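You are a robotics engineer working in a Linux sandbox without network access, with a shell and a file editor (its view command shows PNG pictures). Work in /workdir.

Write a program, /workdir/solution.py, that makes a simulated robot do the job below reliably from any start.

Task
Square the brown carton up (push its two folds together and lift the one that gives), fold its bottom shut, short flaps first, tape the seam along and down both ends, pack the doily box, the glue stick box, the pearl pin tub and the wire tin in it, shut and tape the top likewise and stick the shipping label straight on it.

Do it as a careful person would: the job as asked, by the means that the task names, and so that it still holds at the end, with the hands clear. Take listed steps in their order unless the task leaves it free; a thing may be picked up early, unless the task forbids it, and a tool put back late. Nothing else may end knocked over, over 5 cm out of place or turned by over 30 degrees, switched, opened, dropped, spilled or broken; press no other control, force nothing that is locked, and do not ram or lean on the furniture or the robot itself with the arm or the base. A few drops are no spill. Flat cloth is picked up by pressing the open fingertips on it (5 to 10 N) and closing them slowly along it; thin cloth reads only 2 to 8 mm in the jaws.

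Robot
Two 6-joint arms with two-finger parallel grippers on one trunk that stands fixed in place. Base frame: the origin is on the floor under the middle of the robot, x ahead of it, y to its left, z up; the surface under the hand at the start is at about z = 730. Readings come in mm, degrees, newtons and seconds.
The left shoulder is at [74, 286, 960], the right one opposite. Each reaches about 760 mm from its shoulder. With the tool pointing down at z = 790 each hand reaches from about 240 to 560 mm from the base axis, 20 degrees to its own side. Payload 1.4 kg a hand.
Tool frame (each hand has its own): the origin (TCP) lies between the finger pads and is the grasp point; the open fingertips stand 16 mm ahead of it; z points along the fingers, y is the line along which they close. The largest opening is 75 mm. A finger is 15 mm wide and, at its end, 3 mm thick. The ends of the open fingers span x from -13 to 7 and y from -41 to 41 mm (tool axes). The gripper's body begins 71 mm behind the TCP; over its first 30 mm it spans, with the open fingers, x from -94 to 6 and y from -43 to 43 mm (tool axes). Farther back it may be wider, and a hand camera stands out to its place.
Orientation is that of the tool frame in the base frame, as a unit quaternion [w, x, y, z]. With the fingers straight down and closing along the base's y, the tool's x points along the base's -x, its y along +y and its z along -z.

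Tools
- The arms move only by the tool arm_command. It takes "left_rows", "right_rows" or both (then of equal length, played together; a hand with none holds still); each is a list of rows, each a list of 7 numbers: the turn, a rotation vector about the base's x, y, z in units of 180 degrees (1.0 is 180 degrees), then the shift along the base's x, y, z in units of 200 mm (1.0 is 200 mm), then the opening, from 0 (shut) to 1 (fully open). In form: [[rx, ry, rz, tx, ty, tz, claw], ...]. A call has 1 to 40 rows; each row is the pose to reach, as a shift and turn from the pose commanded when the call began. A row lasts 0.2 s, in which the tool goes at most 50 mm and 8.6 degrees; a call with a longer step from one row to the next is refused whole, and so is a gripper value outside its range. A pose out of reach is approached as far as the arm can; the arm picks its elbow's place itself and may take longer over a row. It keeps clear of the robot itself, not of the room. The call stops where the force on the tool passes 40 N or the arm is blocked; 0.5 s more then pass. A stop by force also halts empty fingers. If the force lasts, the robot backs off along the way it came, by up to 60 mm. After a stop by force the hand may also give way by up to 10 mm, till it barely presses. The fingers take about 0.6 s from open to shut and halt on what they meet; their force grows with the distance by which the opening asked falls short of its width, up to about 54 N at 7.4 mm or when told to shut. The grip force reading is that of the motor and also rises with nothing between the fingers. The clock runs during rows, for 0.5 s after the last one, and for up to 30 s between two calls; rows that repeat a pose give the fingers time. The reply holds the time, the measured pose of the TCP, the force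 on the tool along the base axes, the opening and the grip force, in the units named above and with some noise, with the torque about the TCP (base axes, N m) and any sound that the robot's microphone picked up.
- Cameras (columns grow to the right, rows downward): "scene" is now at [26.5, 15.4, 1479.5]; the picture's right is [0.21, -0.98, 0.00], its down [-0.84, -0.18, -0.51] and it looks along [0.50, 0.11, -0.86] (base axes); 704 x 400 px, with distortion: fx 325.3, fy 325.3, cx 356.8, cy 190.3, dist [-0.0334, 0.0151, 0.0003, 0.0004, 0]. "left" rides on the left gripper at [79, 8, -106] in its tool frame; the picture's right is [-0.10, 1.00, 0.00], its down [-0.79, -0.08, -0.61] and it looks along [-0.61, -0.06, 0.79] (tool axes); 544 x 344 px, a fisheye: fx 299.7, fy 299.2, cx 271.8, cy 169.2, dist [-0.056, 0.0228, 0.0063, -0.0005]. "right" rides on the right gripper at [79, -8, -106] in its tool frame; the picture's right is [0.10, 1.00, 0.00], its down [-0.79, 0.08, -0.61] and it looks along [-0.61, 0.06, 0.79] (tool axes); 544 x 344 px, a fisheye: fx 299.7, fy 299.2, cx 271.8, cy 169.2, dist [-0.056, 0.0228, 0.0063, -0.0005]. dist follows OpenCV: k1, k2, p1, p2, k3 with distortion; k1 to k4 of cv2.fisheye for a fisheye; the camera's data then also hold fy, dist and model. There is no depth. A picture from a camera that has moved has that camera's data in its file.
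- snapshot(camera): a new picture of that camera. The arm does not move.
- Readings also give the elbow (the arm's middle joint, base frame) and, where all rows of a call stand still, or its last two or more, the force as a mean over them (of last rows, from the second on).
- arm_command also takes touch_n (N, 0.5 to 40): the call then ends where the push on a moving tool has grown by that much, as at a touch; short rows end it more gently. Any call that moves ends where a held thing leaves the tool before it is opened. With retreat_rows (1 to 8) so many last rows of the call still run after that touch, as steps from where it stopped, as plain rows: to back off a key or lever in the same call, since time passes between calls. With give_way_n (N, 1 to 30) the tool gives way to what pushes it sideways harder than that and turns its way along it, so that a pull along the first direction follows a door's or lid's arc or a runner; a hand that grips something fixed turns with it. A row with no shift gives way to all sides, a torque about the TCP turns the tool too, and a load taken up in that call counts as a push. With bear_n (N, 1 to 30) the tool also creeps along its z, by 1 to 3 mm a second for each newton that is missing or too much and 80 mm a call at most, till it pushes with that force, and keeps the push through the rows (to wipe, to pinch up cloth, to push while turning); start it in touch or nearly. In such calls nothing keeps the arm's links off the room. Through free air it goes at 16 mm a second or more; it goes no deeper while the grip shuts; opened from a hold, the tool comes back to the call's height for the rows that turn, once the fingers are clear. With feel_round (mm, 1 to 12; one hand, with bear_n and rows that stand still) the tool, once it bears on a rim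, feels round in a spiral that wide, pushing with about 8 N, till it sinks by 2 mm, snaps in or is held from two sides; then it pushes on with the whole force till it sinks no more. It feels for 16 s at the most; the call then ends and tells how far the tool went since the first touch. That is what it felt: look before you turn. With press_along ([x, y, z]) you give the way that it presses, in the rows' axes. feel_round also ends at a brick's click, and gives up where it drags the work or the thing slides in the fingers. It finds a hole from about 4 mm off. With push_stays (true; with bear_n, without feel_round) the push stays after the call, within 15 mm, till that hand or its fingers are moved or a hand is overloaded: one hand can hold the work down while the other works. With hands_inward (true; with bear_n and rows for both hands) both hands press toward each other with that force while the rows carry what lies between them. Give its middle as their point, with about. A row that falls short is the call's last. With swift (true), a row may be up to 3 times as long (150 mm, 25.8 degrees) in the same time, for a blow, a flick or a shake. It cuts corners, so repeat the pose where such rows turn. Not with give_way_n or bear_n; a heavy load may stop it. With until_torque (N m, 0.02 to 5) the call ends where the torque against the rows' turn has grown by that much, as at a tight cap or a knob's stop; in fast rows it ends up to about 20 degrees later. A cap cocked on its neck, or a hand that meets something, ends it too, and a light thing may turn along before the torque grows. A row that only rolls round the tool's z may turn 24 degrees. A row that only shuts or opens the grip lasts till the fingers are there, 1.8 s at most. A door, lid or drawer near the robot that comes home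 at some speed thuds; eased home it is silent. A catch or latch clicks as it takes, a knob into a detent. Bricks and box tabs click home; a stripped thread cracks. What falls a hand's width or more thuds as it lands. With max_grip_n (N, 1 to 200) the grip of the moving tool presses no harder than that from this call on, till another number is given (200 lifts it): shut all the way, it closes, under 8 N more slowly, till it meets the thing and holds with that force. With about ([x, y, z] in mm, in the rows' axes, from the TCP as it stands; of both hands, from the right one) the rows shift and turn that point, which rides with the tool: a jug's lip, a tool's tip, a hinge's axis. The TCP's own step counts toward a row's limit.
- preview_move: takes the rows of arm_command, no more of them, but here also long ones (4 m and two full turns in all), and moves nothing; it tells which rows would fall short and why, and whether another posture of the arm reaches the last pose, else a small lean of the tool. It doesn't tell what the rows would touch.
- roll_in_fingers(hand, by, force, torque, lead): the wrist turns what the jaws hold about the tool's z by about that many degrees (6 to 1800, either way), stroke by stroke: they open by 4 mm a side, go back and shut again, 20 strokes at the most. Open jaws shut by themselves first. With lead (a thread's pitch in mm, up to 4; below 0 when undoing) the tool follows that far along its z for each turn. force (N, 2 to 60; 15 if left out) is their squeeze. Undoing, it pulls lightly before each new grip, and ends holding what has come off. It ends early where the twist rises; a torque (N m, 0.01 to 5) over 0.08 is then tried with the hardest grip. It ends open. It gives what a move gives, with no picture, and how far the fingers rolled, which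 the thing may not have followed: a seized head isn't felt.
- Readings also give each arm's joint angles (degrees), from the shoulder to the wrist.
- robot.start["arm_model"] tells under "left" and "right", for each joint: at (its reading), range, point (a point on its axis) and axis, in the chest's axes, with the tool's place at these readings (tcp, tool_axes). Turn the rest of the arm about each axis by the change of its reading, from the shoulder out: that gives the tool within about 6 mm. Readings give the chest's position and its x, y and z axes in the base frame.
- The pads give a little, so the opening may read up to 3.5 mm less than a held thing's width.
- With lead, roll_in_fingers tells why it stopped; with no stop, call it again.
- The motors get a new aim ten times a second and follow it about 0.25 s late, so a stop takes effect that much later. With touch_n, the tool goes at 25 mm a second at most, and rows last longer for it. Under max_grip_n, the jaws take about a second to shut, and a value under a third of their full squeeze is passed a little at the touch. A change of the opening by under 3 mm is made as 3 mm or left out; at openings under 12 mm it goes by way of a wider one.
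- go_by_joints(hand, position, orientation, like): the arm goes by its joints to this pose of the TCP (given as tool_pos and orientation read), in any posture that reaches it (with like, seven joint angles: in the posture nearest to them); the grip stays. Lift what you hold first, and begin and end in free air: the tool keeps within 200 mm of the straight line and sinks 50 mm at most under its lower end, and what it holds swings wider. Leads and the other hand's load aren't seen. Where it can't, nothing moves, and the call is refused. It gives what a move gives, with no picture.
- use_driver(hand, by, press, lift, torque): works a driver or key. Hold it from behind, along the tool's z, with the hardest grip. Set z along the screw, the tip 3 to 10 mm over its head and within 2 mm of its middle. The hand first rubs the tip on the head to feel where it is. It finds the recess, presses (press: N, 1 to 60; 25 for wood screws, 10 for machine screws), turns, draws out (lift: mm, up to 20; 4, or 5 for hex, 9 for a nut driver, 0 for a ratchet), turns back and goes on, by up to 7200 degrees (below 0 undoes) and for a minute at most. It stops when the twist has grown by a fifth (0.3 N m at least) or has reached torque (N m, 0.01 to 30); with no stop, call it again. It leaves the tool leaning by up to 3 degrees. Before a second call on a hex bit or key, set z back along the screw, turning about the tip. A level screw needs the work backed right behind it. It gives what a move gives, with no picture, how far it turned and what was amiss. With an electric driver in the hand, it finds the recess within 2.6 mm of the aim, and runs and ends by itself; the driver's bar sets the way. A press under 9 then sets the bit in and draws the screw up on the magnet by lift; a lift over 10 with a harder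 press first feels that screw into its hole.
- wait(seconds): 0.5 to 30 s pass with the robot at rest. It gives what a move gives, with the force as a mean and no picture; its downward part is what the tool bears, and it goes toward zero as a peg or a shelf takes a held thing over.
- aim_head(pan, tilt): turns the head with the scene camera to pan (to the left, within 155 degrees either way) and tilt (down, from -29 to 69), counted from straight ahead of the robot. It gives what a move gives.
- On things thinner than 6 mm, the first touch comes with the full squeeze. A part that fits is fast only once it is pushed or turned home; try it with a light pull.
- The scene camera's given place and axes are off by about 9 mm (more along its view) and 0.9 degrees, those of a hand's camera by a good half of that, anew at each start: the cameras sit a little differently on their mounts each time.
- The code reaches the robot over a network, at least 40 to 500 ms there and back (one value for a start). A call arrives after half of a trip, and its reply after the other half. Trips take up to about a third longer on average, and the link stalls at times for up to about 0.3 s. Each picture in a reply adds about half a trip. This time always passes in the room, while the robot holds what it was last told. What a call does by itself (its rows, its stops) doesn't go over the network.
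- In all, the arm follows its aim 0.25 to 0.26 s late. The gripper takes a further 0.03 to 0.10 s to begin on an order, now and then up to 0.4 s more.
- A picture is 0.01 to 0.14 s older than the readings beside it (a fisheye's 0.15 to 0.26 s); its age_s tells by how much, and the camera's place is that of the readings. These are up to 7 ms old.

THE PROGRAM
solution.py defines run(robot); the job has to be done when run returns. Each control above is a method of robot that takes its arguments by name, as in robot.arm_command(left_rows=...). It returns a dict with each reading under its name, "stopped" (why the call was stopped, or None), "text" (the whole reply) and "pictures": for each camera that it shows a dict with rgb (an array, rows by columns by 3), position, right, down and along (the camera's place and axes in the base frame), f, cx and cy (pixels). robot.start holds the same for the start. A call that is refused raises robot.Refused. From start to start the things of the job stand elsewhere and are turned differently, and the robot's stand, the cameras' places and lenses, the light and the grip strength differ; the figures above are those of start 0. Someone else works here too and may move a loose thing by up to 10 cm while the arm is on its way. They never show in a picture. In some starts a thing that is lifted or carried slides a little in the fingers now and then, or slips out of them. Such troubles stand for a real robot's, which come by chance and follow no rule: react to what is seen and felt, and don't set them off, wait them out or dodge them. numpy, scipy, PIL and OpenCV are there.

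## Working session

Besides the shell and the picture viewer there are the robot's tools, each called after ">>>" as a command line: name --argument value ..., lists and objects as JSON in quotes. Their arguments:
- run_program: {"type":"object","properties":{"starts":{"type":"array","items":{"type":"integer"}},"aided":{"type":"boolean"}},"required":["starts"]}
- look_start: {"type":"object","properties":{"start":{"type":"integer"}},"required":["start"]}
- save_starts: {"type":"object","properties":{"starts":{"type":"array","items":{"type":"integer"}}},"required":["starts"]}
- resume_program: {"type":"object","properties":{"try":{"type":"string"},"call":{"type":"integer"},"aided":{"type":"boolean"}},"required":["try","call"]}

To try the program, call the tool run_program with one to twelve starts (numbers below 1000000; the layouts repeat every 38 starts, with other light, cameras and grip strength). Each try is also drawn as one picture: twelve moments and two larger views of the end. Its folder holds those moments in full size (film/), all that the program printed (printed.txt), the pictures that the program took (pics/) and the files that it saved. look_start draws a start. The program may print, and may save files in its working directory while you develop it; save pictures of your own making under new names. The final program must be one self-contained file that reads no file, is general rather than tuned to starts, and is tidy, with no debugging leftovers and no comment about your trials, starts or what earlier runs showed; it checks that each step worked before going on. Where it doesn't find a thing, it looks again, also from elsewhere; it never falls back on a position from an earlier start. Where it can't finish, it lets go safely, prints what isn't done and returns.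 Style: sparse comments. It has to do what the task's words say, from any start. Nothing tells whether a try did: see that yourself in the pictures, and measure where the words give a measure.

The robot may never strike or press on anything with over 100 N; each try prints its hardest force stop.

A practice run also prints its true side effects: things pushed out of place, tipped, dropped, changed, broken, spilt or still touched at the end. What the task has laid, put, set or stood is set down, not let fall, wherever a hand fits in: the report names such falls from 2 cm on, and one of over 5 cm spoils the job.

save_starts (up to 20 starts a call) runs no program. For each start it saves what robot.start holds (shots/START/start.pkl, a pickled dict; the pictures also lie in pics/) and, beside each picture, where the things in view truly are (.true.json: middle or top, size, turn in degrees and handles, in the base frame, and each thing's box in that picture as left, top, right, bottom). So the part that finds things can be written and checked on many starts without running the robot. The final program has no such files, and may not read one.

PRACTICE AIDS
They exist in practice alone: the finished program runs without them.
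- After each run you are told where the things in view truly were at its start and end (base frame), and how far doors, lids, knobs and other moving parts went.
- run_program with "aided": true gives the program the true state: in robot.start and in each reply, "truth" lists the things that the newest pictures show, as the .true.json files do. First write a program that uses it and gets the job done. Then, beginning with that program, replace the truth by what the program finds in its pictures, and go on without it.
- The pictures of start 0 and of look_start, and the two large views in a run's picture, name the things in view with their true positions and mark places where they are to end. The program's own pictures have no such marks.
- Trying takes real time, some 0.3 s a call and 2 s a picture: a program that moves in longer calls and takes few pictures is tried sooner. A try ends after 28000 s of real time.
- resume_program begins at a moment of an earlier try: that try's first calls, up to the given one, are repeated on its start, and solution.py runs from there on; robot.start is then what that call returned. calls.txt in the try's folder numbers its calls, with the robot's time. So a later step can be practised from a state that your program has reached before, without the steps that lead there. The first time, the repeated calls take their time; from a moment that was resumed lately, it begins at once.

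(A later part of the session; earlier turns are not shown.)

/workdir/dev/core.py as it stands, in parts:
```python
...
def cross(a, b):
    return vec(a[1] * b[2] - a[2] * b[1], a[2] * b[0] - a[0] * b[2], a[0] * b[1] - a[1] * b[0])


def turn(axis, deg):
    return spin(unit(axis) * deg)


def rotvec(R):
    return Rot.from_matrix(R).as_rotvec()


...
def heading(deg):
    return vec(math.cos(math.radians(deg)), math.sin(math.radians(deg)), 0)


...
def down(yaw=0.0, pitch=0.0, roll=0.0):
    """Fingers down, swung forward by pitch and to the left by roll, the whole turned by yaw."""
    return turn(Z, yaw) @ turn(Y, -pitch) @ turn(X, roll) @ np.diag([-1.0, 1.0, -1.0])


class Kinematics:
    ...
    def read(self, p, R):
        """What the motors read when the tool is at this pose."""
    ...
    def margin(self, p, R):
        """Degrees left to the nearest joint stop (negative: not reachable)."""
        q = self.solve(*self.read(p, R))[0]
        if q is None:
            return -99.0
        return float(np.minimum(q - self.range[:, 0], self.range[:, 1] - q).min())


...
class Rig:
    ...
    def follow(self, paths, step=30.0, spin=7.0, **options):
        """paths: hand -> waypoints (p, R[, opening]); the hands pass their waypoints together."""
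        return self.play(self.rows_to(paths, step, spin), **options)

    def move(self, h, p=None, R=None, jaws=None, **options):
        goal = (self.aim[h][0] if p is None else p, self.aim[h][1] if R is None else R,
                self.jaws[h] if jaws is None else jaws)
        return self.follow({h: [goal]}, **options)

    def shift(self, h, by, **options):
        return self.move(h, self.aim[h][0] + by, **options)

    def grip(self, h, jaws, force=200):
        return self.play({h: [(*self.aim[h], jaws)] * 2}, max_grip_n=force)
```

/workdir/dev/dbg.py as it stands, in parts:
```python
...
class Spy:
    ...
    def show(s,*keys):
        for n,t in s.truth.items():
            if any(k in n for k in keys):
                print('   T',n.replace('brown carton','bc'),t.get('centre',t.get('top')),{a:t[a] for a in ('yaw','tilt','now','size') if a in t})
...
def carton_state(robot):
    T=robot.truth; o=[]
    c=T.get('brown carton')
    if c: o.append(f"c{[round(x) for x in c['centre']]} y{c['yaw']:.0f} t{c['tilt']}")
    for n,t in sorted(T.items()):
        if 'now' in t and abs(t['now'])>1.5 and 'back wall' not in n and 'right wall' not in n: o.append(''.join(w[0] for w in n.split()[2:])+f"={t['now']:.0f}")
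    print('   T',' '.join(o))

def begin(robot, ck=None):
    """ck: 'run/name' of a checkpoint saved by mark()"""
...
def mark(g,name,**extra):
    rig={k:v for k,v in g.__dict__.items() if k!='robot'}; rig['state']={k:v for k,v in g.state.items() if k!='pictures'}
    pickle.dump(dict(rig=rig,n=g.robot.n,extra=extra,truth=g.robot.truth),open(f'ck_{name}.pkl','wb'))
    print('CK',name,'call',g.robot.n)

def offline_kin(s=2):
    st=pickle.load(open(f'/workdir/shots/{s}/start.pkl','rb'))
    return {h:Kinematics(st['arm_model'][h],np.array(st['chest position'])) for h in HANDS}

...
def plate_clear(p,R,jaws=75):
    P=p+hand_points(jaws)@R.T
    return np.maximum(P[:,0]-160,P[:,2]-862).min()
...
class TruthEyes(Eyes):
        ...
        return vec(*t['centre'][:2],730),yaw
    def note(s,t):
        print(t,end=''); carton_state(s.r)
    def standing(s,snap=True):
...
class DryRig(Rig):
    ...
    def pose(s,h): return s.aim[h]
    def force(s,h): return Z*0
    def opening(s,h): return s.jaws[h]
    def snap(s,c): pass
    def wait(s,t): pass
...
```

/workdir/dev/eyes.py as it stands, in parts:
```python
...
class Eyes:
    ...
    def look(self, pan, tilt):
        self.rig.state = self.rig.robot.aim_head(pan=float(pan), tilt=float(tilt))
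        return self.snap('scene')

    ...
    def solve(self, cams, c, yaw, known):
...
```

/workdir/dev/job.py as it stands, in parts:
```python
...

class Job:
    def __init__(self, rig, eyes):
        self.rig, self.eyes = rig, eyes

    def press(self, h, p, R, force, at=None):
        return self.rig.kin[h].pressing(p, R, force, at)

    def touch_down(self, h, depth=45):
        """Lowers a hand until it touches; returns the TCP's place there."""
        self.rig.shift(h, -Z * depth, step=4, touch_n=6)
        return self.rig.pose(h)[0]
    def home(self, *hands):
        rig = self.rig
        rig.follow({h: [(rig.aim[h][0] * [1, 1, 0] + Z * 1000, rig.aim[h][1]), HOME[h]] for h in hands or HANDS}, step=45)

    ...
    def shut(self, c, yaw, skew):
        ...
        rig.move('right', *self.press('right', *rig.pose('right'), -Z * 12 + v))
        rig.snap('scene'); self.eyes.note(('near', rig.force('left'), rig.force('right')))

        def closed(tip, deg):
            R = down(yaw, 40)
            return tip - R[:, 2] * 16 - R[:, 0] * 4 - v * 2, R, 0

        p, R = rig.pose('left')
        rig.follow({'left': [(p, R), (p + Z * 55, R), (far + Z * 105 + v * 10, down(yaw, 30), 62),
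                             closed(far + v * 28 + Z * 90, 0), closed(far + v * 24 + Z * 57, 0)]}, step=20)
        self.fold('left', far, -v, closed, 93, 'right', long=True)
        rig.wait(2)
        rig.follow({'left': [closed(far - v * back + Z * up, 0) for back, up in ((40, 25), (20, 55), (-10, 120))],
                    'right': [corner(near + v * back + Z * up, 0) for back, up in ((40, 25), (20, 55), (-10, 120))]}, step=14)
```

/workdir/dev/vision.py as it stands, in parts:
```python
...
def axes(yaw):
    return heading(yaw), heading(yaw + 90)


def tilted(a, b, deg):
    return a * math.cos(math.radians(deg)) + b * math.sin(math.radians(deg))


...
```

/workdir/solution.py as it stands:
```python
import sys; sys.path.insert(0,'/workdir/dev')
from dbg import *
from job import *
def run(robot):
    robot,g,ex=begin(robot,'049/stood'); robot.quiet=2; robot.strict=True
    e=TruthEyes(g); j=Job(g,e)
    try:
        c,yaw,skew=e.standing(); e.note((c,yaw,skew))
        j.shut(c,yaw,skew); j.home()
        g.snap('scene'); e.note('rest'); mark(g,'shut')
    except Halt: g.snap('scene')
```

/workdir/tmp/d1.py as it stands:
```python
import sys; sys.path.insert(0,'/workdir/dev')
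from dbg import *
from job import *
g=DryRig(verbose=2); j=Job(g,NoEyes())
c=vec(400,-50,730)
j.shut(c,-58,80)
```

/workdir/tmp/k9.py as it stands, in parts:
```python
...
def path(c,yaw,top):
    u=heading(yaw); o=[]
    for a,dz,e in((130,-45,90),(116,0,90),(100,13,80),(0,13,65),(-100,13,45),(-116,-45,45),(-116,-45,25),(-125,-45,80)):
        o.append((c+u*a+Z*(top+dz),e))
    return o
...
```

>>> resume_program --try "runs/049_start2" --call 89 --aided true

```text
start 2: the program ran to its end; ended at 187 s after 40 calls; force stops 0; side effects: kit carton is still touched; kit carton back bottom is still touched; kit carton front bottom is still touched; picture: runs/054_start2/film.png
truly, at the start (base frame, mm): brown carton middle [386.0, 0.0, 732.0], turned -88.0 degrees; doily box middle [496.0, 194.0, 746.0], turned -64.0 degrees; brown carton inside top [347.0, -1.0, 803.0], turned -88.0 degrees; glue stick box middle [346.0, 247.0, 741.0], turned -36.0 degrees; pearl pin tub middle [630.0, -142.0, 747.0], turned 127.0 degrees; wire tin middle [788.0, -315.0, 743.0], turned 159.0 degrees; shipping label middle [539.0, 330.0, 805.0], turned -91.0 degrees; doily ruffle middle [202.0, 558.0, 769.0], turned -16.0 degrees; doily ruffle middle [285.0, 574.0, 769.0], turned 31.0 degrees; doily ruffle middle [186.0, 643.0, 769.0], turned -157.0 degrees; doily ruffle middle [268.0, 659.0, 769.0], turned -110.0 degrees; ribbon bow middle [390.0, 595.0, 762.0], turned 101.0 degrees; teal tape gun middle [497.0, -400.0, 759.0], turned 16.0 degrees; pick board middle [277.0, 617.0, 743.0], turned -79.0 degrees; doily ruffle middle [351.0, 675.0, 769.0], turned -63.0 degrees; brown carton right bottom flap middle [315.0, -173.0, 734.0], turned to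 -0.0 degrees (shut 90.0, open 0.0)
truly, at the end (base frame, mm): brown carton middle [342.0, -93.0, 846.0], turned -59.0 degrees; doily box middle [496.0, 194.0, 746.0], turned -64.0 degrees; brown carton inside top [403.0, -56.0, 886.0], turned -59.0 degrees; glue stick box middle [346.0, 247.0, 741.0], turned -36.0 degrees; pearl pin tub middle [630.0, -142.0, 747.0], turned 127.0 degrees; wire tin middle [788.0, -315.0, 743.0], turned 159.0 degrees; shipping label middle [539.0, 330.0, 805.0], turned -91.0 degrees; brown carton left bottom flap middle [369.0, -3.0, 888.0], turned to 90.0 degrees (shut 90.0, open 0.0); brown carton front bottom flap middle [372.0, -75.0, 892.0], turned to 90.3 degrees (shut 90.0, open 0.0); brown carton back bottom flap middle [468.0, -25.0, 928.0], turned to 0.1 degrees (shut 90.0, open 0.0); brown carton left wall middle [353.0, 28.0, 846.0], turned to 87.2 degrees (shut 90.0, open 0.0); brown carton back wall middle [468.0, -25.0, 847.0], turned to 92.8 degrees (shut 90.0, open 0.0); brown carton left top flap middle [353.0, 28.0, 769.0], turned to 0.0 degrees (shut 90.0, open 0.0); brown carton front top flap middle [343.0, -93.0, 765.0], turned to 1.7 degrees (shut 90.0, open 0.0); brown carton right bottom flap middle [440.0, -115.0, 888.0], turned to 90.2 degrees (shut 90.0, open 0.0); brown carton back top flap middle [468.0, -25.0, 765.0], turned to 0.1 degrees (shut 90.0, open 0.0)
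truly, parts that move: brown carton right bottom flap turns from 90 (shut) to 0 (open) degrees: -0 at the start, -0 to 159.5 on the way, 90.2 at the end; brown carton front bottom flap turns from 90 (shut) to 0 (open) degrees: 0.3 at the start, -0.2 to 90.4 on the way, 90.3 at the end; brown carton left bottom flap turns from 90 (shut) to 0 (open) degrees: 0 at the start, -5 to 96.2 on the way, 90 at the end; brown carton left wall turns from 90 (shut) to 0 (open) degrees: 79.3 at the start, 77.6 to 88.7 on the way, 87.2 at the end; brown carton right wall turns from 90 (shut) to 0 (open) degrees: 79.3 at the start, 77.6 to 88.7 on the way, 87.2 at the end; brown carton back bottom flap turns from 90 (shut) to 0 (open) degrees: -0.8 at the start, -0.8 to 0.1 on the way, 0.1 at the end; brown carton back wall turns from 90 (shut) to 0 (open) degrees: 100.7 at the start, 91.3 to 102.4 on the way, 92.8 at the end; brown carton left top flap turns from 90 (shut) to 0 (open) degrees: 0 at the start, 0 to 0 on the way, 0 at the end
(array([404.8, -52.9, 730. ]), -58.0, 79.3)   T c[338, -79, 846] y-58 t90 lw=79
(28, array([3.4, 1.2, 0.9]), -1, array([-2.9,  5.1,  0.8]), array([ 4.5, -1.6,  5.5]))   T c[336, -83, 846] y-60 t90 lbf=-4 lw=89 rbf=24
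(45, array([2.6, 3.1, 0.2]), 0, array([-0.2,  1. ,  2.8]), array([ 5.3, -1.8,  3.8]))   T c[336, -83, 846] y-60 t90 lbf=-4 lw=89 rbf=41
(110, array([2. , 3. , 0.3]), 2, array([-0.1, -0.5,  2.3]), array([-0.9,  0.7,  3.9]))   T c[336, -84, 846] y-60 t90 lbf=-4 lw=89 rbf=111
('pinched', 18.1)   T c[339, -85, 846] y-59 t90 lbf=-4 lw=88 rbf=159
('both', 2.7)   T c[341, -87, 846] y-59 t90 lbf=-4 lw=88 rbf=90
(28, array([ 2.9, -3.2,  5.6]), 4, array([-4.6,  5.5,  1.5]), array([ 5.6, -2. , -0.8]))   T c[338, -89, 847] y-58 t90 lbf=22 lw=87 rbf=90
(45, array([ 4.8, -5.3,  5.3]), 11, array([-4.5,  5.8,  1.3]), array([ 1.5, -2.7, -0.2]))   T c[338, -91, 847] y-58 t90 lbf=42 lw=87 rbf=90
(92, array([ 7.4, -9.2, -1.4]), 23, array([0.6, 1.9, 7.1]), array([ 1.2, -1.8,  0. ]))   T c[338, -91, 847] y-59 t90 lbf=90 lw=87 rbf=90
shorts   T c[339, -93, 846] y-59 t90 lbf=90 lw=87 rbf=90
along -60.26489470282241
(28, array([ 1.1, -3.4, -0.9]), -1, array([1.9, 4.5, 4. ]), array([-4. , -1.5,  1.6]))   T c[343, -92, 846] y-59 t90 fbf=20 lbf=93 lw=87 rbf=90
(45, array([ 1.7, -3. , -2. ]), -1, array([3.9, 2.3, 7.3]), array([-4. , -3.9,  4.8]))   T c[344, -92, 846] y-59 t90 btf=2 fbf=34 lbf=93 lw=87 rbf=90
(93, array([ 4.2, -3.2, -4.8]), 1, array([-0.2,  0.7,  4.5]), array([1.2, 1.2, 5.5]))   T c[343, -92, 846] y-59 t90 btf=2 fbf=90 lbf=96 lw=87 rbf=90
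('near', array([0.2, 0.3, 3.6]), array([ 0.5, -1.7,  9. ]))   T c[341, -93, 846] y-59 t90 fbf=90 ftf=2 lbf=96 lw=87 rbf=90
  #128 arm_  L [417.1  27.8 945.2] F[ 4.4 -3.8  1.3] o63.1 g0.1   {'left hand out of reach, approached as far as the arm can': 'row 4 (row 4: joint 4 at its end (1 is at the shoulder); short by 17.0 mm and 0.0 degrees)'}
```

```bash
cd /workdir; python3 - <<'EOF'
p='/workdir/dev/job.py'; s=open(p).read()
s=s.replace("(p + Z * 55, R), (far + Z * 105 + v * 10, down(yaw, 30), 62),","(p + Z * 25, down(yaw, 20)), (p + Z * 55, down(yaw, 35)), (far + Z * 105 + v * 10, down(yaw, 45), 62),")
open(p,'w').write(s)
EOF
python3 tmp/d1.py | sed -n '25,40p'
```

```text
   shut:184 < <module>:6 {'l': 26} gap 92 plate 157
   fold:120 < shut:186 {'l': 55, 'r': 22} gap 104 plate 38
   fold:120 < shut:186 {'l': 53, 'r': 22} gap 114 plate 42
   fold:120 < shut:186 {'l': 57, 'r': 22} gap 91 plate 38
   shut:188 < <module>:6 {'l': 42, 'r': 18} gap 52 plate 47
```

>>> resume_program --try "runs/049_start2" --call 89 --aided true

```text
start 2: the program ran to its end; ended at 204 s after 49 calls; force stops 0; side effects: none; picture: runs/055_start2/film.png
truly, at the start (base frame, mm): brown carton middle [386.0, 0.0, 732.0], turned -88.0 degrees; doily box middle [496.0, 194.0, 746.0], turned -64.0 degrees; brown carton inside top [347.0, -1.0, 803.0], turned -88.0 degrees; glue stick box middle [346.0, 247.0, 741.0], turned -36.0 degrees; pearl pin tub middle [630.0, -142.0, 747.0], turned 127.0 degrees; wire tin middle [788.0, -315.0, 743.0], turned 159.0 degrees; shipping label middle [539.0, 330.0, 805.0], turned -91.0 degrees; doily ruffle middle [202.0, 558.0, 769.0], turned -16.0 degrees; doily ruffle middle [285.0, 574.0, 769.0], turned 31.0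 degrees; doily ruffle middle [186.0, 643.0, 769.0], turned -157.0 degrees; doily ruffle middle [268.0, 659.0, 769.0], turned -110.0 degrees; ribbon bow middle [390.0, 595.0, 762.0], turned 101.0 degrees; teal tape gun middle [497.0, -400.0, 759.0], turned 16.0 degrees; pick board middle [277.0, 617.0, 743.0], turned -79.0 degrees; doily ruffle middle [351.0, 675.0, 769.0], turned -63.0 degrees; brown carton right bottom flap middle [315.0, -173.0, 734.0], turned to -0.0 degrees (shut 90.0, open 0.0)
truly, at the end (base frame, mm): brown carton middle [342.0, -94.0, 846.0], turned -59.0 degrees; doily box middle [496.0, 194.0, 746.0], turned -64.0 degrees; brown carton inside top [403.0, -57.0, 886.0], turned -59.0 degrees; glue stick box middle [346.0, 247.0, 741.0], turned -36.0 degrees; pearl pin tub middle [630.0, -142.0, 747.0], turned 127.0 degrees; wire tin middle [788.0, -315.0, 743.0], turned 159.0 degrees; shipping label middle [539.0, 330.0, 805.0], turned -91.0 degrees; doily ruffle middle [285.0, 574.0, 769.0], turned 31.0 degrees; doily ruffle middle [202.0, 558.0, 769.0], turned -16.0 degrees; ribbon bow middle [390.0, 595.0, 762.0], turned 101.0 degrees; teal tape gun middle [497.0, -400.0, 759.0], turned 16.0 degrees; brown carton front bottom flap middle [366.0, -79.0, 914.0], turned to 52.5 degrees (shut 90.0, open 0.0); brown carton right bottom flap middle [440.0, -115.0, 888.0], turned to 90.2 degrees (shut 90.0, open 0.0); brown carton right wall middle [458.0, -147.0, 846.0], turned to 87.3 degrees (shut 90.0, open 0.0); pick board middle [277.0, 617.0, 743.0], turned -79.0 degrees; doily ruffle middle [268.0, 659.0, 769.0], turned -110.0 degrees
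truly, parts that move: brown carton right bottom flap turns from 90 (shut) to 0 (open) degrees: -0 at the start, -0 to 159.3 on the way, 90.2 at the end; brown carton front bottom flap turns from 90 (shut) to 0 (open) degrees: 0.3 at the start, -0.2 to 90.4 on the way, 52.5 at the end; brown carton left bottom flap turns from 90 (shut) to 0 (open) degrees: 0 at the start, -5 to 95.8 on the way, 88.6 at the end; brown carton left wall turns from 90 (shut) to 0 (open) degrees: 79.3 at the start, 77.7 to 89.5 on the way, 87.3 at the end; brown carton right wall turns from 90 (shut) to 0 (open) degrees: 79.3 at the start, 77.7 to 89.5 on the way, 87.3 at the end; brown carton back bottom flap turns from 90 (shut) to 0 (open) degrees: -0.8 at the start, -0.8 to 90.3 on the way, 50.3 at the end; brown carton back wall turns from 90 (shut) to 0 (open) degrees: 100.7 at the start, 90.5 to 102.3 on the way, 92.7 at the end; brown carton left top flap turns from 90 (shut) to 0 (open) degrees: 0 at the start, 0 to 0 on the way, 0 at the end
(array([404.8, -52.9, 730. ]), -58.0, 79.3)   T c[338, -79, 846] y-58 t90 lw=79
(28, array([2.4, 2.6, 0.6]), 1, array([-0.9,  3.1,  1.1]), array([ 3.6, -2.4,  4.4]))   T c[335, -83, 846] y-60 t90 lbf=-3 lw=89 rbf=21
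(45, array([2.1, 2.7, 0.2]), 2, array([1.5, 1.6, 2. ]), array([ 1.2, -2.3,  3.3]))   T c[335, -83, 846] y-60 t90 lbf=-4 lw=90 rbf=40
(110, array([1.8, 3.2, 0.2]), 4, array([-2. ,  1.7,  0.7]), array([0.2, 1. , 4.4]))   T c[335, -83, 846] y-60 t90 lbf=-3 lw=89 rbf=111
('pinched', 18.1)   T c[340, -87, 846] y-59 t90 lbf=-5 lw=89 rbf=159
('both', 2.7)   T c[341, -88, 846] y-59 t90 lbf=-5 lw=88 rbf=90
(28, array([ 4. , -4.3,  4.6]), 6, array([-2.4,  5. ,  1.8]), array([ 3.5, -3.1, -0.3]))   T c[338, -89, 847] y-58 t90 lbf=20 lw=87 rbf=90
(45, array([ 5.5, -5.5,  5.6]), 13, array([-5.1,  6.9,  0.3]), array([ 2.8, -1.9, -0.1]))   T c[339, -91, 847] y-58 t90 lbf=41 lw=87 rbf=90
(92, array([ 6.9, -9.1, -1. ]), 25, array([-4.4,  5.3,  4.3]), array([ 2.6, -2.2,  2.4]))   T c[339, -93, 847] y-59 t90 lbf=91 lw=87 rbf=90
shorts   T c[340, -94, 846] y-59 t90 lbf=91 lw=87 rbf=90
along -60.53566703916812
(28, array([ 0.9, -4.6, -0.8]), -2, array([4.6, 2.6, 4.7]), array([-6.6, -3.6,  2. ]))   T c[343, -93, 846] y-59 t90 fbf=21 lbf=93 lw=87 rbf=90
(45, array([ 3.7, -2.5, -0.3]), 0, array([3.6, 1.4, 7.1]), array([-5.4, -2.5,  4.5]))   T c[344, -93, 846] y-59 t90 btf=2 fbf=33 lbf=94 lw=87 rbf=90
(93, array([ 5. , -4.5, -4.1]), 2, array([-3.2,  2.2,  3.5]), array([ 0.4, -0.2,  7.3]))   T c[343, -93, 846] y-59 t90 btf=2 fbf=90 lbf=96 lw=87 rbf=90
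('near', array([-2.9,  1.9,  3.4]), array([2.6, 2.2, 6.9]))   T c[342, -94, 846] y-59 t90 fbf=90 lbf=96 lw=87 rbf=90
(28, array([8. , 1.4, 5.2]), -8, array([ 2.9,  3.2, -0.3]), array([-3.1, -1.6,  7.9]))   T c[341, -94, 846] y-59 t90 bbf=29 fbf=90 ftf=2 lbf=90 lw=87 rbf=90
(45, array([ 1.4, -2.6,  3.1]), -7, array([3.7, 1.8, 4.4]), array([-4.2, -1.8, 10.1]))   T c[341, -94, 846] y-59 t90 bbf=37 fbf=90 ftf=2 lbf=90 lw=87 rbf=90
(93, array([-0.1, -3.8, -2.3]), -5, array([-1.9,  3.4, 15.2]), array([-0.9, -0.8,  8.1]))   T c[342, -94, 846] y-59 t90 bbf=90 fbf=90 lbf=90 lw=87 rbf=90
rest   T c[342, -94, 846] y-59 t90 bbf=50 fbf=52 ftf=2 lbf=89 lw=87 rbf=90
CK shut call 138
```

View /workdir/tmp/tab.png

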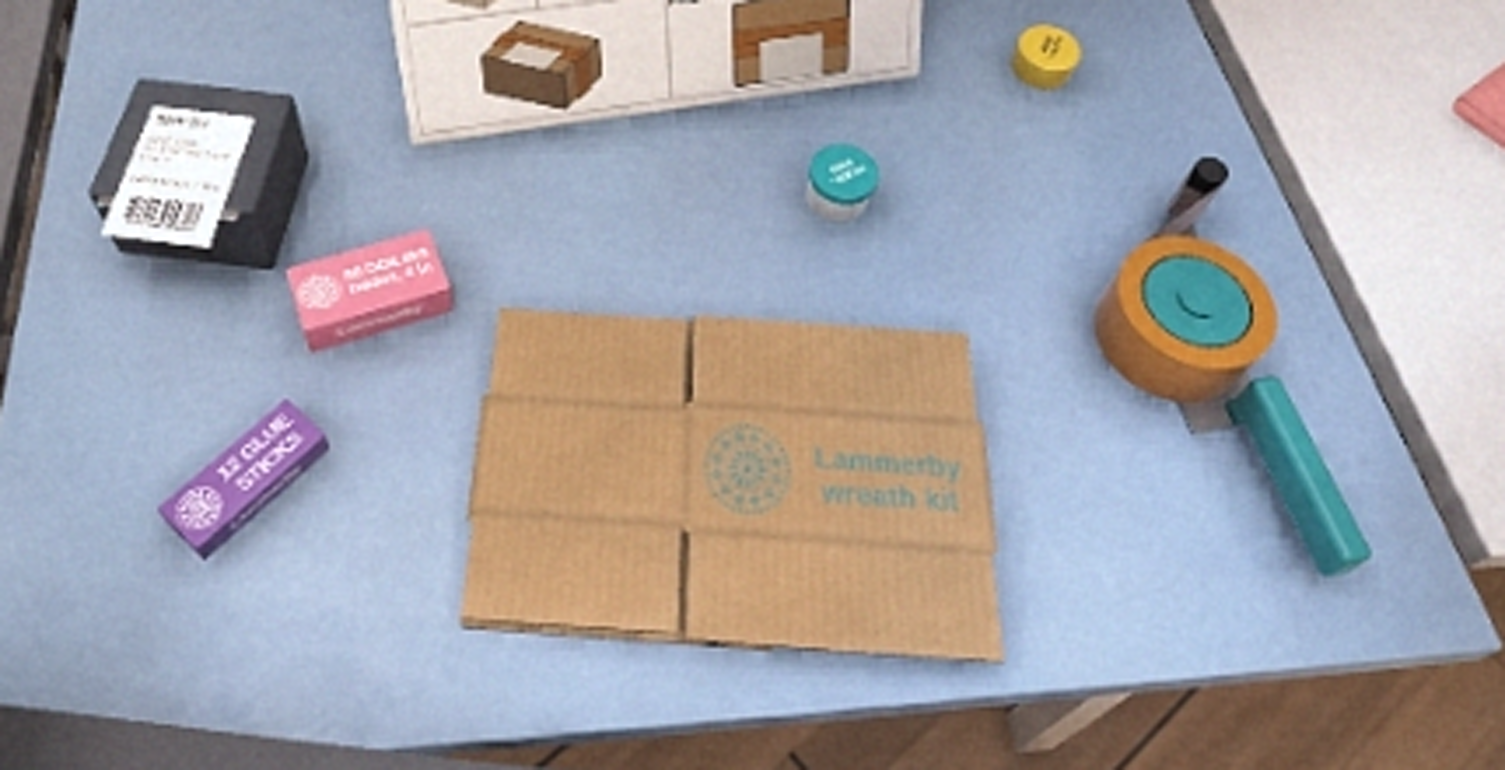

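View /workdir/tmp/poster.png

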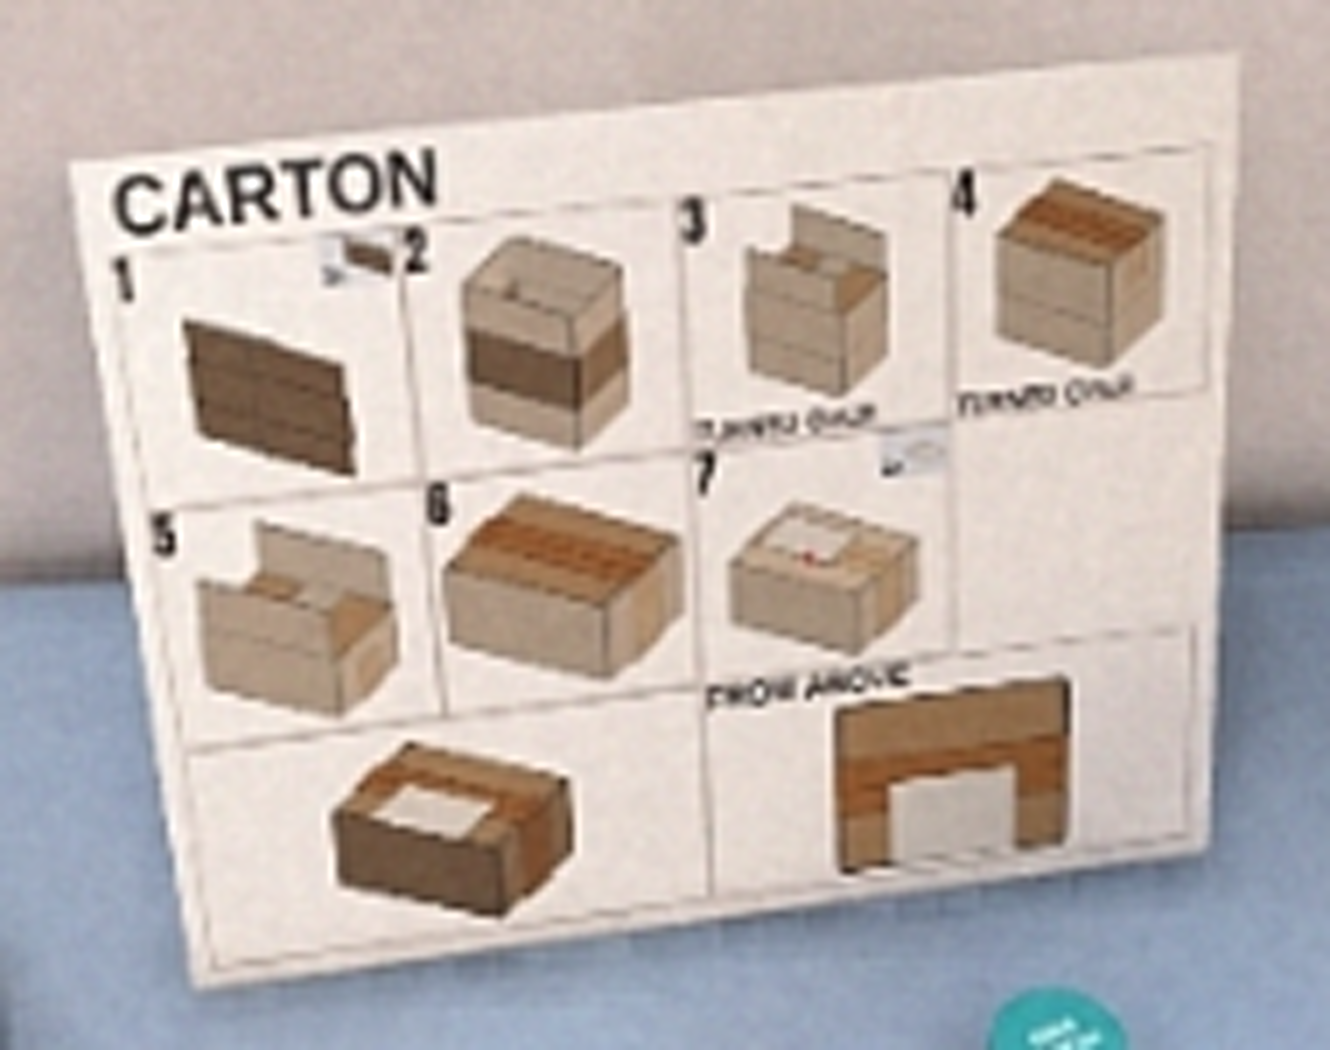

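```bash
cd /workdir; cat tmp/g1.py; ls -la tmp/k*.py; cat tmp/k6.py; ls pics | head
```

```text
import sys; sys.path.insert(0,'/workdir/dev')
from dbg import *
V=pickle.load(open('runs/025_start2/views.pkl','rb'))
ims=[]
for k,(cam,(p,R),o) in enumerate(V):
    s=2.0
    a=np.arange(-130,110,1/s); z=np.arange(-200,50,1/s)
    A,Zs=np.meshgrid(a,z)
    if k<3:
        a=np.arange(-100,100,1/2.4); z=np.arange(-85,30,1/2.4); A,Zs=np.meshgrid(a,z)
        P=np.stack([np.full_like(A,5),A,Zs],-1)
    elif k==3: P=np.stack([A,np.full_like(A,0),Zs],-1)
    else: P=np.stack([np.full_like(A,0),A,Zs],-1)
    px=cam.project(p+P@R.T).astype(np.float32)
    im=cv2.remap(np.ascontiguousarray(cam.rgb[...,::-1]),px[...,0],px[...,1],cv2.INTER_CUBIC)
    im=(255*(im/255.)**0.6).astype(np.uint8)
    for v in range(-120,110,20):
        for w in range(-200,50,20): cv2.circle(im,(int((v-a[0])/(a[1]-a[0])),int((w-z[0])/(z[1]-z[0]))),1 if v or w else 4,(0,0,255),-1)
    ims.append(im)
cv2.imwrite('tmp/a.png',np.vstack([tile(ims[:3],3),tile(ims[3:],3)]))
-rw-r--r-- 1 agent agent  843 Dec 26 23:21 tmp/k1.py
-rw-r--r-- 1 agent agent  519 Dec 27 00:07 tmp/k10.py
-rw-r--r-- 1 agent agent  675 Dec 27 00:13 tmp/k11.py
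-rw-r--r-- 1 agent agent  876 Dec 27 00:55 tmp/k12.py
-rw-r--r-- 1 agent agent 1590 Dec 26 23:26 tmp/k2.py
-rw-r--r-- 1 agent agent 1070 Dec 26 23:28 tmp/k3.py
-rw-r--r-- 1 agent agent  733 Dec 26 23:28 tmp/k4.py
-rw-r--r-- 1 agent agent  448 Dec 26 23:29 tmp/k5.py
-rw-r--r-- 1 agent agent 1017 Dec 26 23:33 tmp/k6.py
-rw-r--r-- 1 agent agent  880 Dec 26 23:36 tmp/k7.py
-rw-r--r-- 1 agent agent  871 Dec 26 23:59 tmp/k8.py
-rw-r--r-- 1 agent agent  993 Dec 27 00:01 tmp/k9.py
import sys; sys.path.insert(0,'/workdir/dev')
from dbg import *
K=offline_kin()
HP=np.array([[x,y,z] for x in(-94,6) for y in(-43,43) for z in(-71,-101)]+[[92,0,-100],[-44,30,-166],[-44,-30,-166],[-84,0,-166],[-4,0,-166]])
def low(p,R): return (p+HP@R.T)
for beta in(90,75,57):
  for cx,cy in((400,-50),(440,-50)):
    n=heading(beta); f=heading(beta-90)
    print('beta',beta,cx,cy)
    for z in(800,900):
      row=f'  z{z}'
      for sg in(-120,-90,-60,-30,0,30,60,90,120):
        # sg=0: camera toward the robot, line vertical ; +90 camera up
        x0=-f*math.cos(math.radians(sg))+Z*math.sin(math.radians(sg))
        y=np.cross(n,x0); best=(-99,0)
        for tau in range(-45,41,5):
            R=turn(y,tau)@frame(n,y); p=vec(cx,cy,z)-n*74-R@vec(0,0,16)
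            m=K['right'].margin(p,R); P=low(p,R)
            if P[:,2].min()<755: continue
            if ((P[:,0]<175)&(P[:,2]<875)).any(): continue
            if m>best[0]: best=(m,tau)
        row+=f' {best[0]:4.0f}({best[1]:3d})'
      print(row)
```

```bash
cd /workdir; cat > tmp/t1.py <<'EOF'
import sys; sys.path.insert(0,'/workdir/dev')
from dbg import *
K=offline_kin(); k=K['right']
print(k.wrist,k.link,k.upper,k.fore,k.base,k.lead,k.range.T)
ROLLER=vec(140.5,-49.5,0)
def grasp(gx,phi):
    return vec(gx,-17,2),down(180,-phi)
def tool(P,tau,yaw,gx,phi):
    u,v=axes(yaw); x=-tilted(Z,-u,tau); G=np.column_stack([x,cross(-v,x),-v])
    p,R=grasp(gx,phi); return P+G@(p-ROLLER),G@R
if __name__=='__main__':
  for phi in(10,20):
    print('pickup phi',phi,[(y,round(k.margin(vec(450,-420,761),turn(Z,y)@grasp(-50,phi)[1]))) for y in range(20,100,10)])
  for c in(vec(400,-50,730),vec(420,-100,730),vec(440,-50,730)):
   for yaw in(-50,-58,-66):
    u,v=axes(yaw)
    for phi in(20,):
     row=f'{c[:2]} {yaw} {phi}'
     for top in(163.5,96.5):
      for s,z,tau in((117,-45,-15),(117,0,0),(0,13,10),(-100,13,30),(-117,0,50),(-117,-45,50),(-117,-45,25)):
        p,R=tool(c+u*s+Z*(top+z),tau,yaw,-50,phi); q,P=k.solve(p,R)
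        row+=f' | {k.margin(p,R):.0f},{plate_clear(p,R,22):.0f}'
        if s==-117 and z==-45 and tau==50 and q is not None: row+=f' w{P[3].round()}'
      row+='\n'+' '*18
     print(row.rstrip())
EOF
python3 tmp/t1.py
```

```text
[ -44.     0.  -166.3] 73.9392508314306 263.99632573200716 252.2525321973994 [  60.1 -300.1  960.2] 20.00249984376952 [[-148.  -88.    2.  -88.    2. -118.]
 [ 173.  118.  175.   88.  178.  118.]]
pickup phi 10 [(20, -18), (30, -7), (40, 4), (50, 15), (60, 25), (70, 35), (80, 43), (90, 39)]
pickup phi 20 [(20, -16), (30, -5), (40, 7), (50, 18), (60, 29), (70, 39), (80, 39), (90, 32)]
[400. -50.] -50 20 | 44,231 | 58,204 | 59,186 | 46,174 | 29,132 | 29,87 w[  86.  101. 1059.] | 48,120
                   | 44,223 | 53,204 | 45,120 | 46,107 | 29,65 | 29,20 w[ 86. 101. 992.] | 46,53
[400. -50.] -58 20 | 51,198 | 60,185 | 59,186 | 39,174 | 24,132 | 24,87 w[ 110.  143. 1059.] | 41,120
                   | 47,191 | 47,176 | 45,119 | 39,107 | 24,65 | 24,20 w[110. 143. 992.] | 41,53
[400. -50.] -66 20 | 48,167 | 55,173 | 61,186 | 33,174 | 20,132 | 20,87 w[ 140.  182. 1059.] | 35,120
                   | 38,167 | 42,150 | 47,119 | 33,107 | 20,65 | 20,20 w[140. 182. 992.] | 35,53
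[ 420. -100.] -50 20 | 38,251 | 50,224 | 57,186 | 52,174 | 32,132 | 32,87 w[ 106.   51. 1059.] | 47,120
                   | 38,243 | 50,224 | 43,140 | 44,107 | 32,65 | 32,20 w[106.  51. 992.] | 36,53
[ 420. -100.] -58 20 | 44,218 | 58,196 | 57,186 | 44,174 | 27,132 | 27,87 w[ 130.   93. 1059.] | 47,120
                   | 44,204 | 51,196 | 43,129 | 44,107 | 27,65 | 27,21 w[130.  93. 992.] | 45,53
[ 420. -100.] -66 20 | 50,187 | 58,179 | 58,186 | 37,174 | 23,132 | 23,87 w[ 160.  132. 1059.] | 40,120
                   | 44,177 | 45,170 | 44,121 | 37,107 | 23,65 | 23,33 w[160. 132. 992.] | 40,59
[440. -50.] -50 20 | 44,263 | 57,244 | 64,186 | 52,174 | 34,132 | 34,87 w[ 126.  101. 1059.] | 54,120
                   | 44,263 | 57,240 | 51,150 | 52,107 | 34,65 | 34,28 w[126. 101. 992.] | 49,61
[440. -50.] -58 20 | 51,238 | 65,216 | 65,186 | 44,174 | 28,132 | 28,87 w[ 150.  143. 1059.] | 47,120
                   | 51,224 | 56,216 | 51,140 | 44,107 | 28,65 | 28,33 w[150. 143. 992.] | 47,68
[440. -50.] -66 20 | 56,207 | 62,194 | 66,186 | 37,174 | 23,132 | 23,87 w[ 180.  182. 1059.] | 40,120
                   | 47,191 | 49,190 | 53,140 | 37,107 | 23,65 | 23,43 w[180. 182. 992.] | 40,72
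```

```bash
cd /workdir; cat >> dev/job.py <<'EOF'

    def gun_grip(self, gun, reverse):
        """The right hand's pose on the handle of the gun, which lies at (middle, yaw)."""
        T = turn(Z, gun[1])
        p, R = BACK_GRIP if reverse else FRONT_GRIP
        return gun[0] * [1, 1, 0] + Z * (TABLE + 29) + T @ p, T @ R

    def take_gun(self, gun, reverse):
        rig = self.rig
        p, R = self.gun_grip(gun, reverse)
        rig.follow({'right': [(p + Z * 150, R, 55), (p + Z * 50, R)]}, step=45, spin=8)
        rig.move('right', p + Z * 2, step=12)
        rig.grip('right', 0)
        print('gun grip', rig.opening('right'), rig.pose('right')[0] - p)
        rig.shift('right', Z * 80, step=15)

    def lay_gun(self, gun, reverse):
        rig = self.rig
        p, R = self.gun_grip(gun, reverse)
        rig.move('right', p + Z * 80, R)
        rig.move('right', p + Z * 25, step=15)
        print('gun hang', rig.pose('right')[0] - p - Z * 25, np.degrees(rotvec(rig.pose('right')[1] @ R.T)), rig.force('right'), rig.state['right_moment'])
        rig.move('right', p, step=5)
        rig.grip('right', 55)
        rig.shift('right', Z * 90, step=20)
EOF
python3 - <<'EOF'
p='/workdir/dev/job.py'; s=open(p).read()
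s=s.replace("\n\nclass Job:","""
ROLLER = vec(140.5, -49.5, 0)
FRONT_GRIP, BACK_GRIP = (vec(-60, -17, 1), down(0, 25)), (vec(-50, -17, 2), down(180, -20))


class Job:""",1).replace("-58.0\n\n","-58.0\n")
open(p,'w').write(s)
p='/workdir/dev/dbg.py'; s=open(p).read()
s=s.replace("    def note(s,t):\n        print(t,end=''); carton_state(s.r)","""    def gun(s):
        s.look(-35,58); t=s.r.truth['teal tape gun']; print('   gun',t['centre'],t['yaw'],t['tilt']); return vec(*t['centre']),t['yaw']
    def note(s,t):
        print(t,end=''); carton_state(s.r)""")
open(p,'w').write(s)
EOF
cat > solution.py <<'EOF'
import sys; sys.path.insert(0,'/workdir/dev'); sys.path.insert(0,'/workdir/tmp')
from dbg import *
from job import *
from t1 import tool
def run(robot):
    robot,g,ex=begin(robot,'055/shut'); robot.quiet=2; robot.strict=True
    e=TruthEyes(g); j=Job(g,e)
    try:
        gun=e.gun()
        j.take_gun(gun,False); e.gun()
        park=(j.gun_grip(gun,False)[0]-turn(Z,58)@FRONT_GRIP[0],58)
        j.lay_gun(park,False); print(park); j.home('right'); gun=e.gun()
        j.take_gun(gun,True); e.gun()
        mark(g,'gun')
        p,R=tool(vec(430,-200,960),0,-58,-50,20)
        g.shift('right',Z*120); g.move('right',p,R); g.wait(1); e.look(-20,50); robot.show('gun')
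        print(g.pose('right')[0]-p,np.degrees(rotvec(g.pose('right')[1]@R.T)),g.force('right'),g.state['right_moment'])
        mark(g,'up')
        for p2,R2 in [tool(vec(400,-50,730)+heading(-58)*s+Z*z,tau,-58,-50,20) for s,z,tau in((-117,118,50),(-117,51,50),(-117,51,25))]:
            a,b=g.order['right']; p2,R2=g.kin['right'].read(p2,R2)
            print(robot.preview_move(right_rows=[[*map(float,rotvec(R2@b.T)/math.pi),*map(float,(p2-a)/200),0]])['text'])
    except Halt: g.snap('scene')
EOF
```

```text
(no output)
```

>>> resume_program --try "runs/055_start2" --call 138 --aided true

```text
start 2: the program ran to its end; ended at 248 s after 30 calls; force stops 0; side effects: kit tape gun is still touched; picture: runs/056_start2/film.png
truly, at the start (base frame, mm): brown carton middle [386.0, 0.0, 732.0], turned -88.0 degrees; doily box middle [496.0, 194.0, 746.0], turned -64.0 degrees; brown carton inside top [347.0, -1.0, 803.0], turned -88.0 degrees; glue stick box middle [346.0, 247.0, 741.0], turned -36.0 degrees; pearl pin tub middle [630.0, -142.0, 747.0], turned 127.0 degrees; wire tin middle [788.0, -315.0, 743.0], turned 159.0 degrees; shipping label middle [539.0, 330.0, 805.0], turned -91.0 degrees; doily ruffle middle [202.0, 558.0, 769.0], turned -16.0 degrees; doily ruffle middle [285.0, 574.0, 769.0], turned 31.0 degrees; doily ruffle middle [186.0, 643.0, 769.0], turned -157.0 degrees; doily ruffle middle [268.0, 659.0, 769.0], turned -110.0 degrees; ribbon bow middle [390.0, 595.0, 762.0], turned 101.0 degrees; teal tape gun middle [497.0, -400.0, 759.0], turned 16.0 degrees; pick board middle [277.0, 617.0, 743.0], turned -79.0 degrees; doily ruffle middle [351.0, 675.0, 769.0], turned -63.0 degrees; brown carton right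 bottom flap middle [315.0, -173.0, 734.0], turned to -0.0 degrees (shut 90.0, open 0.0)
truly, at the end (base frame, mm): brown carton middle [342.0, -94.0, 846.0], turned -59.0 degrees; doily box middle [496.0, 194.0, 746.0], turned -64.0 degrees; brown carton inside top [403.0, -57.0, 886.0], turned -59.0 degrees; glue stick box middle [346.0, 247.0, 741.0], turned -36.0 degrees; pearl pin tub middle [630.0, -142.0, 747.0], turned 127.0 degrees; wire tin middle [788.0, -315.0, 743.0], turned 159.0 degrees; shipping label middle [539.0, 330.0, 805.0], turned -91.0 degrees; teal tape gun middle [442.0, -243.0, 1083.0], turned 171.0 degrees; brown carton right bottom flap middle [440.0, -115.0, 888.0], turned to 90.2 degrees (shut 90.0, open 0.0); brown carton front bottom flap middle [366.0, -79.0, 914.0], turned to 52.5 degrees (shut 90.0, open 0.0); doily ruffle middle [285.0, 574.0, 769.0], turned 31.0 degrees; doily ruffle middle [202.0, 558.0, 769.0], turned -16.0 degrees; brown carton back bottom flap middle [444.0, -39.0, 915.0], turned to 50.3 degrees (shut 90.0, open 0.0); ribbon bow middle [390.0, 595.0, 762.0], turned 101.0 degrees; brown carton left bottom flap middle [369.0, -4.0, 889.0], turned to 88.6 degrees (shut 90.0, open 0.0); pick board middle [277.0, 617.0, 743.0], turned -79.0 degrees
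truly, parts that move: brown carton right bottom flap turns from 90 (shut) to 0 (open) degrees: -0 at the start, -0 to 159.3 on the way, 90.2 at the end; brown carton front bottom flap turns from 90 (shut) to 0 (open) degrees: 0.3 at the start, -0.2 to 90.4 on the way, 52.5 at the end; brown carton left bottom flap turns from 90 (shut) to 0 (open) degrees: 0 at the start, -5 to 95.8 on the way, 88.6 at the end; brown carton left wall turns from 90 (shut) to 0 (open) degrees: 79.3 at the start, 77.7 to 89.5 on the way, 87.3 at the end; brown carton right wall turns from 90 (shut) to 0 (open) degrees: 79.3 at the start, 77.7 to 89.5 on the way, 87.3 at the end; brown carton back bottom flap turns from 90 (shut) to 0 (open) degrees: -0.8 at the start, -0.8 to 90.3 on the way, 50.3 at the end; brown carton back wall turns from 90 (shut) to 0 (open) degrees: 100.7 at the start, 90.5 to 102.3 on the way, 92.7 at the end; brown carton left top flap turns from 90 (shut) to 0 (open) degrees: 0 at the start, 0 to 0 on the way, 0 at the end
[ -44.     0.  -166.3] 73.9392508314306 263.99632573200716 252.2525321973994 [  60.1 -300.1  960.2] 20.00249984376952 [[-148.  -88.    2.  -88.    2. -118.]
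 [ 173.  118.  175.   88.  178.  118.]]
   gun [497.0, -400.0, 759.0] 16.0 0
gun grip 21.9 [-5.4 -0.1  3.1]
   gun [487.0, -398.0, 829.0] 15.0 3
gun hang [-7.5 -4.7 -1.6] [-1.9  0.8 -0.3] [-1.1  0.6 -3. ] [-0.37, 0.14, 0.01]
(array([ 461.4, -373. ,  759. ]), 58)
   gun [461.0, -369.0, 759.0] 58.0 0
gun grip 21.9 [-3.  -1.1  5.1]
   gun [453.0, -372.0, 827.0] 58.0 3
CK gun call 160
   T teal tape gun [442.0, -243.0, 1083.0] {'yaw': 171.0, 'tilt': 87, 'size': [307.0, 125.0, 58.0]}
[-11.6  -0.5 -12.9] [ 0.3  3.9 -1.1] [-1.1 -0.6 -6. ] [0.06, -0.02, -0.01]
CK up call 165
every row is in reach
every row is in reach
every row is in reach
```

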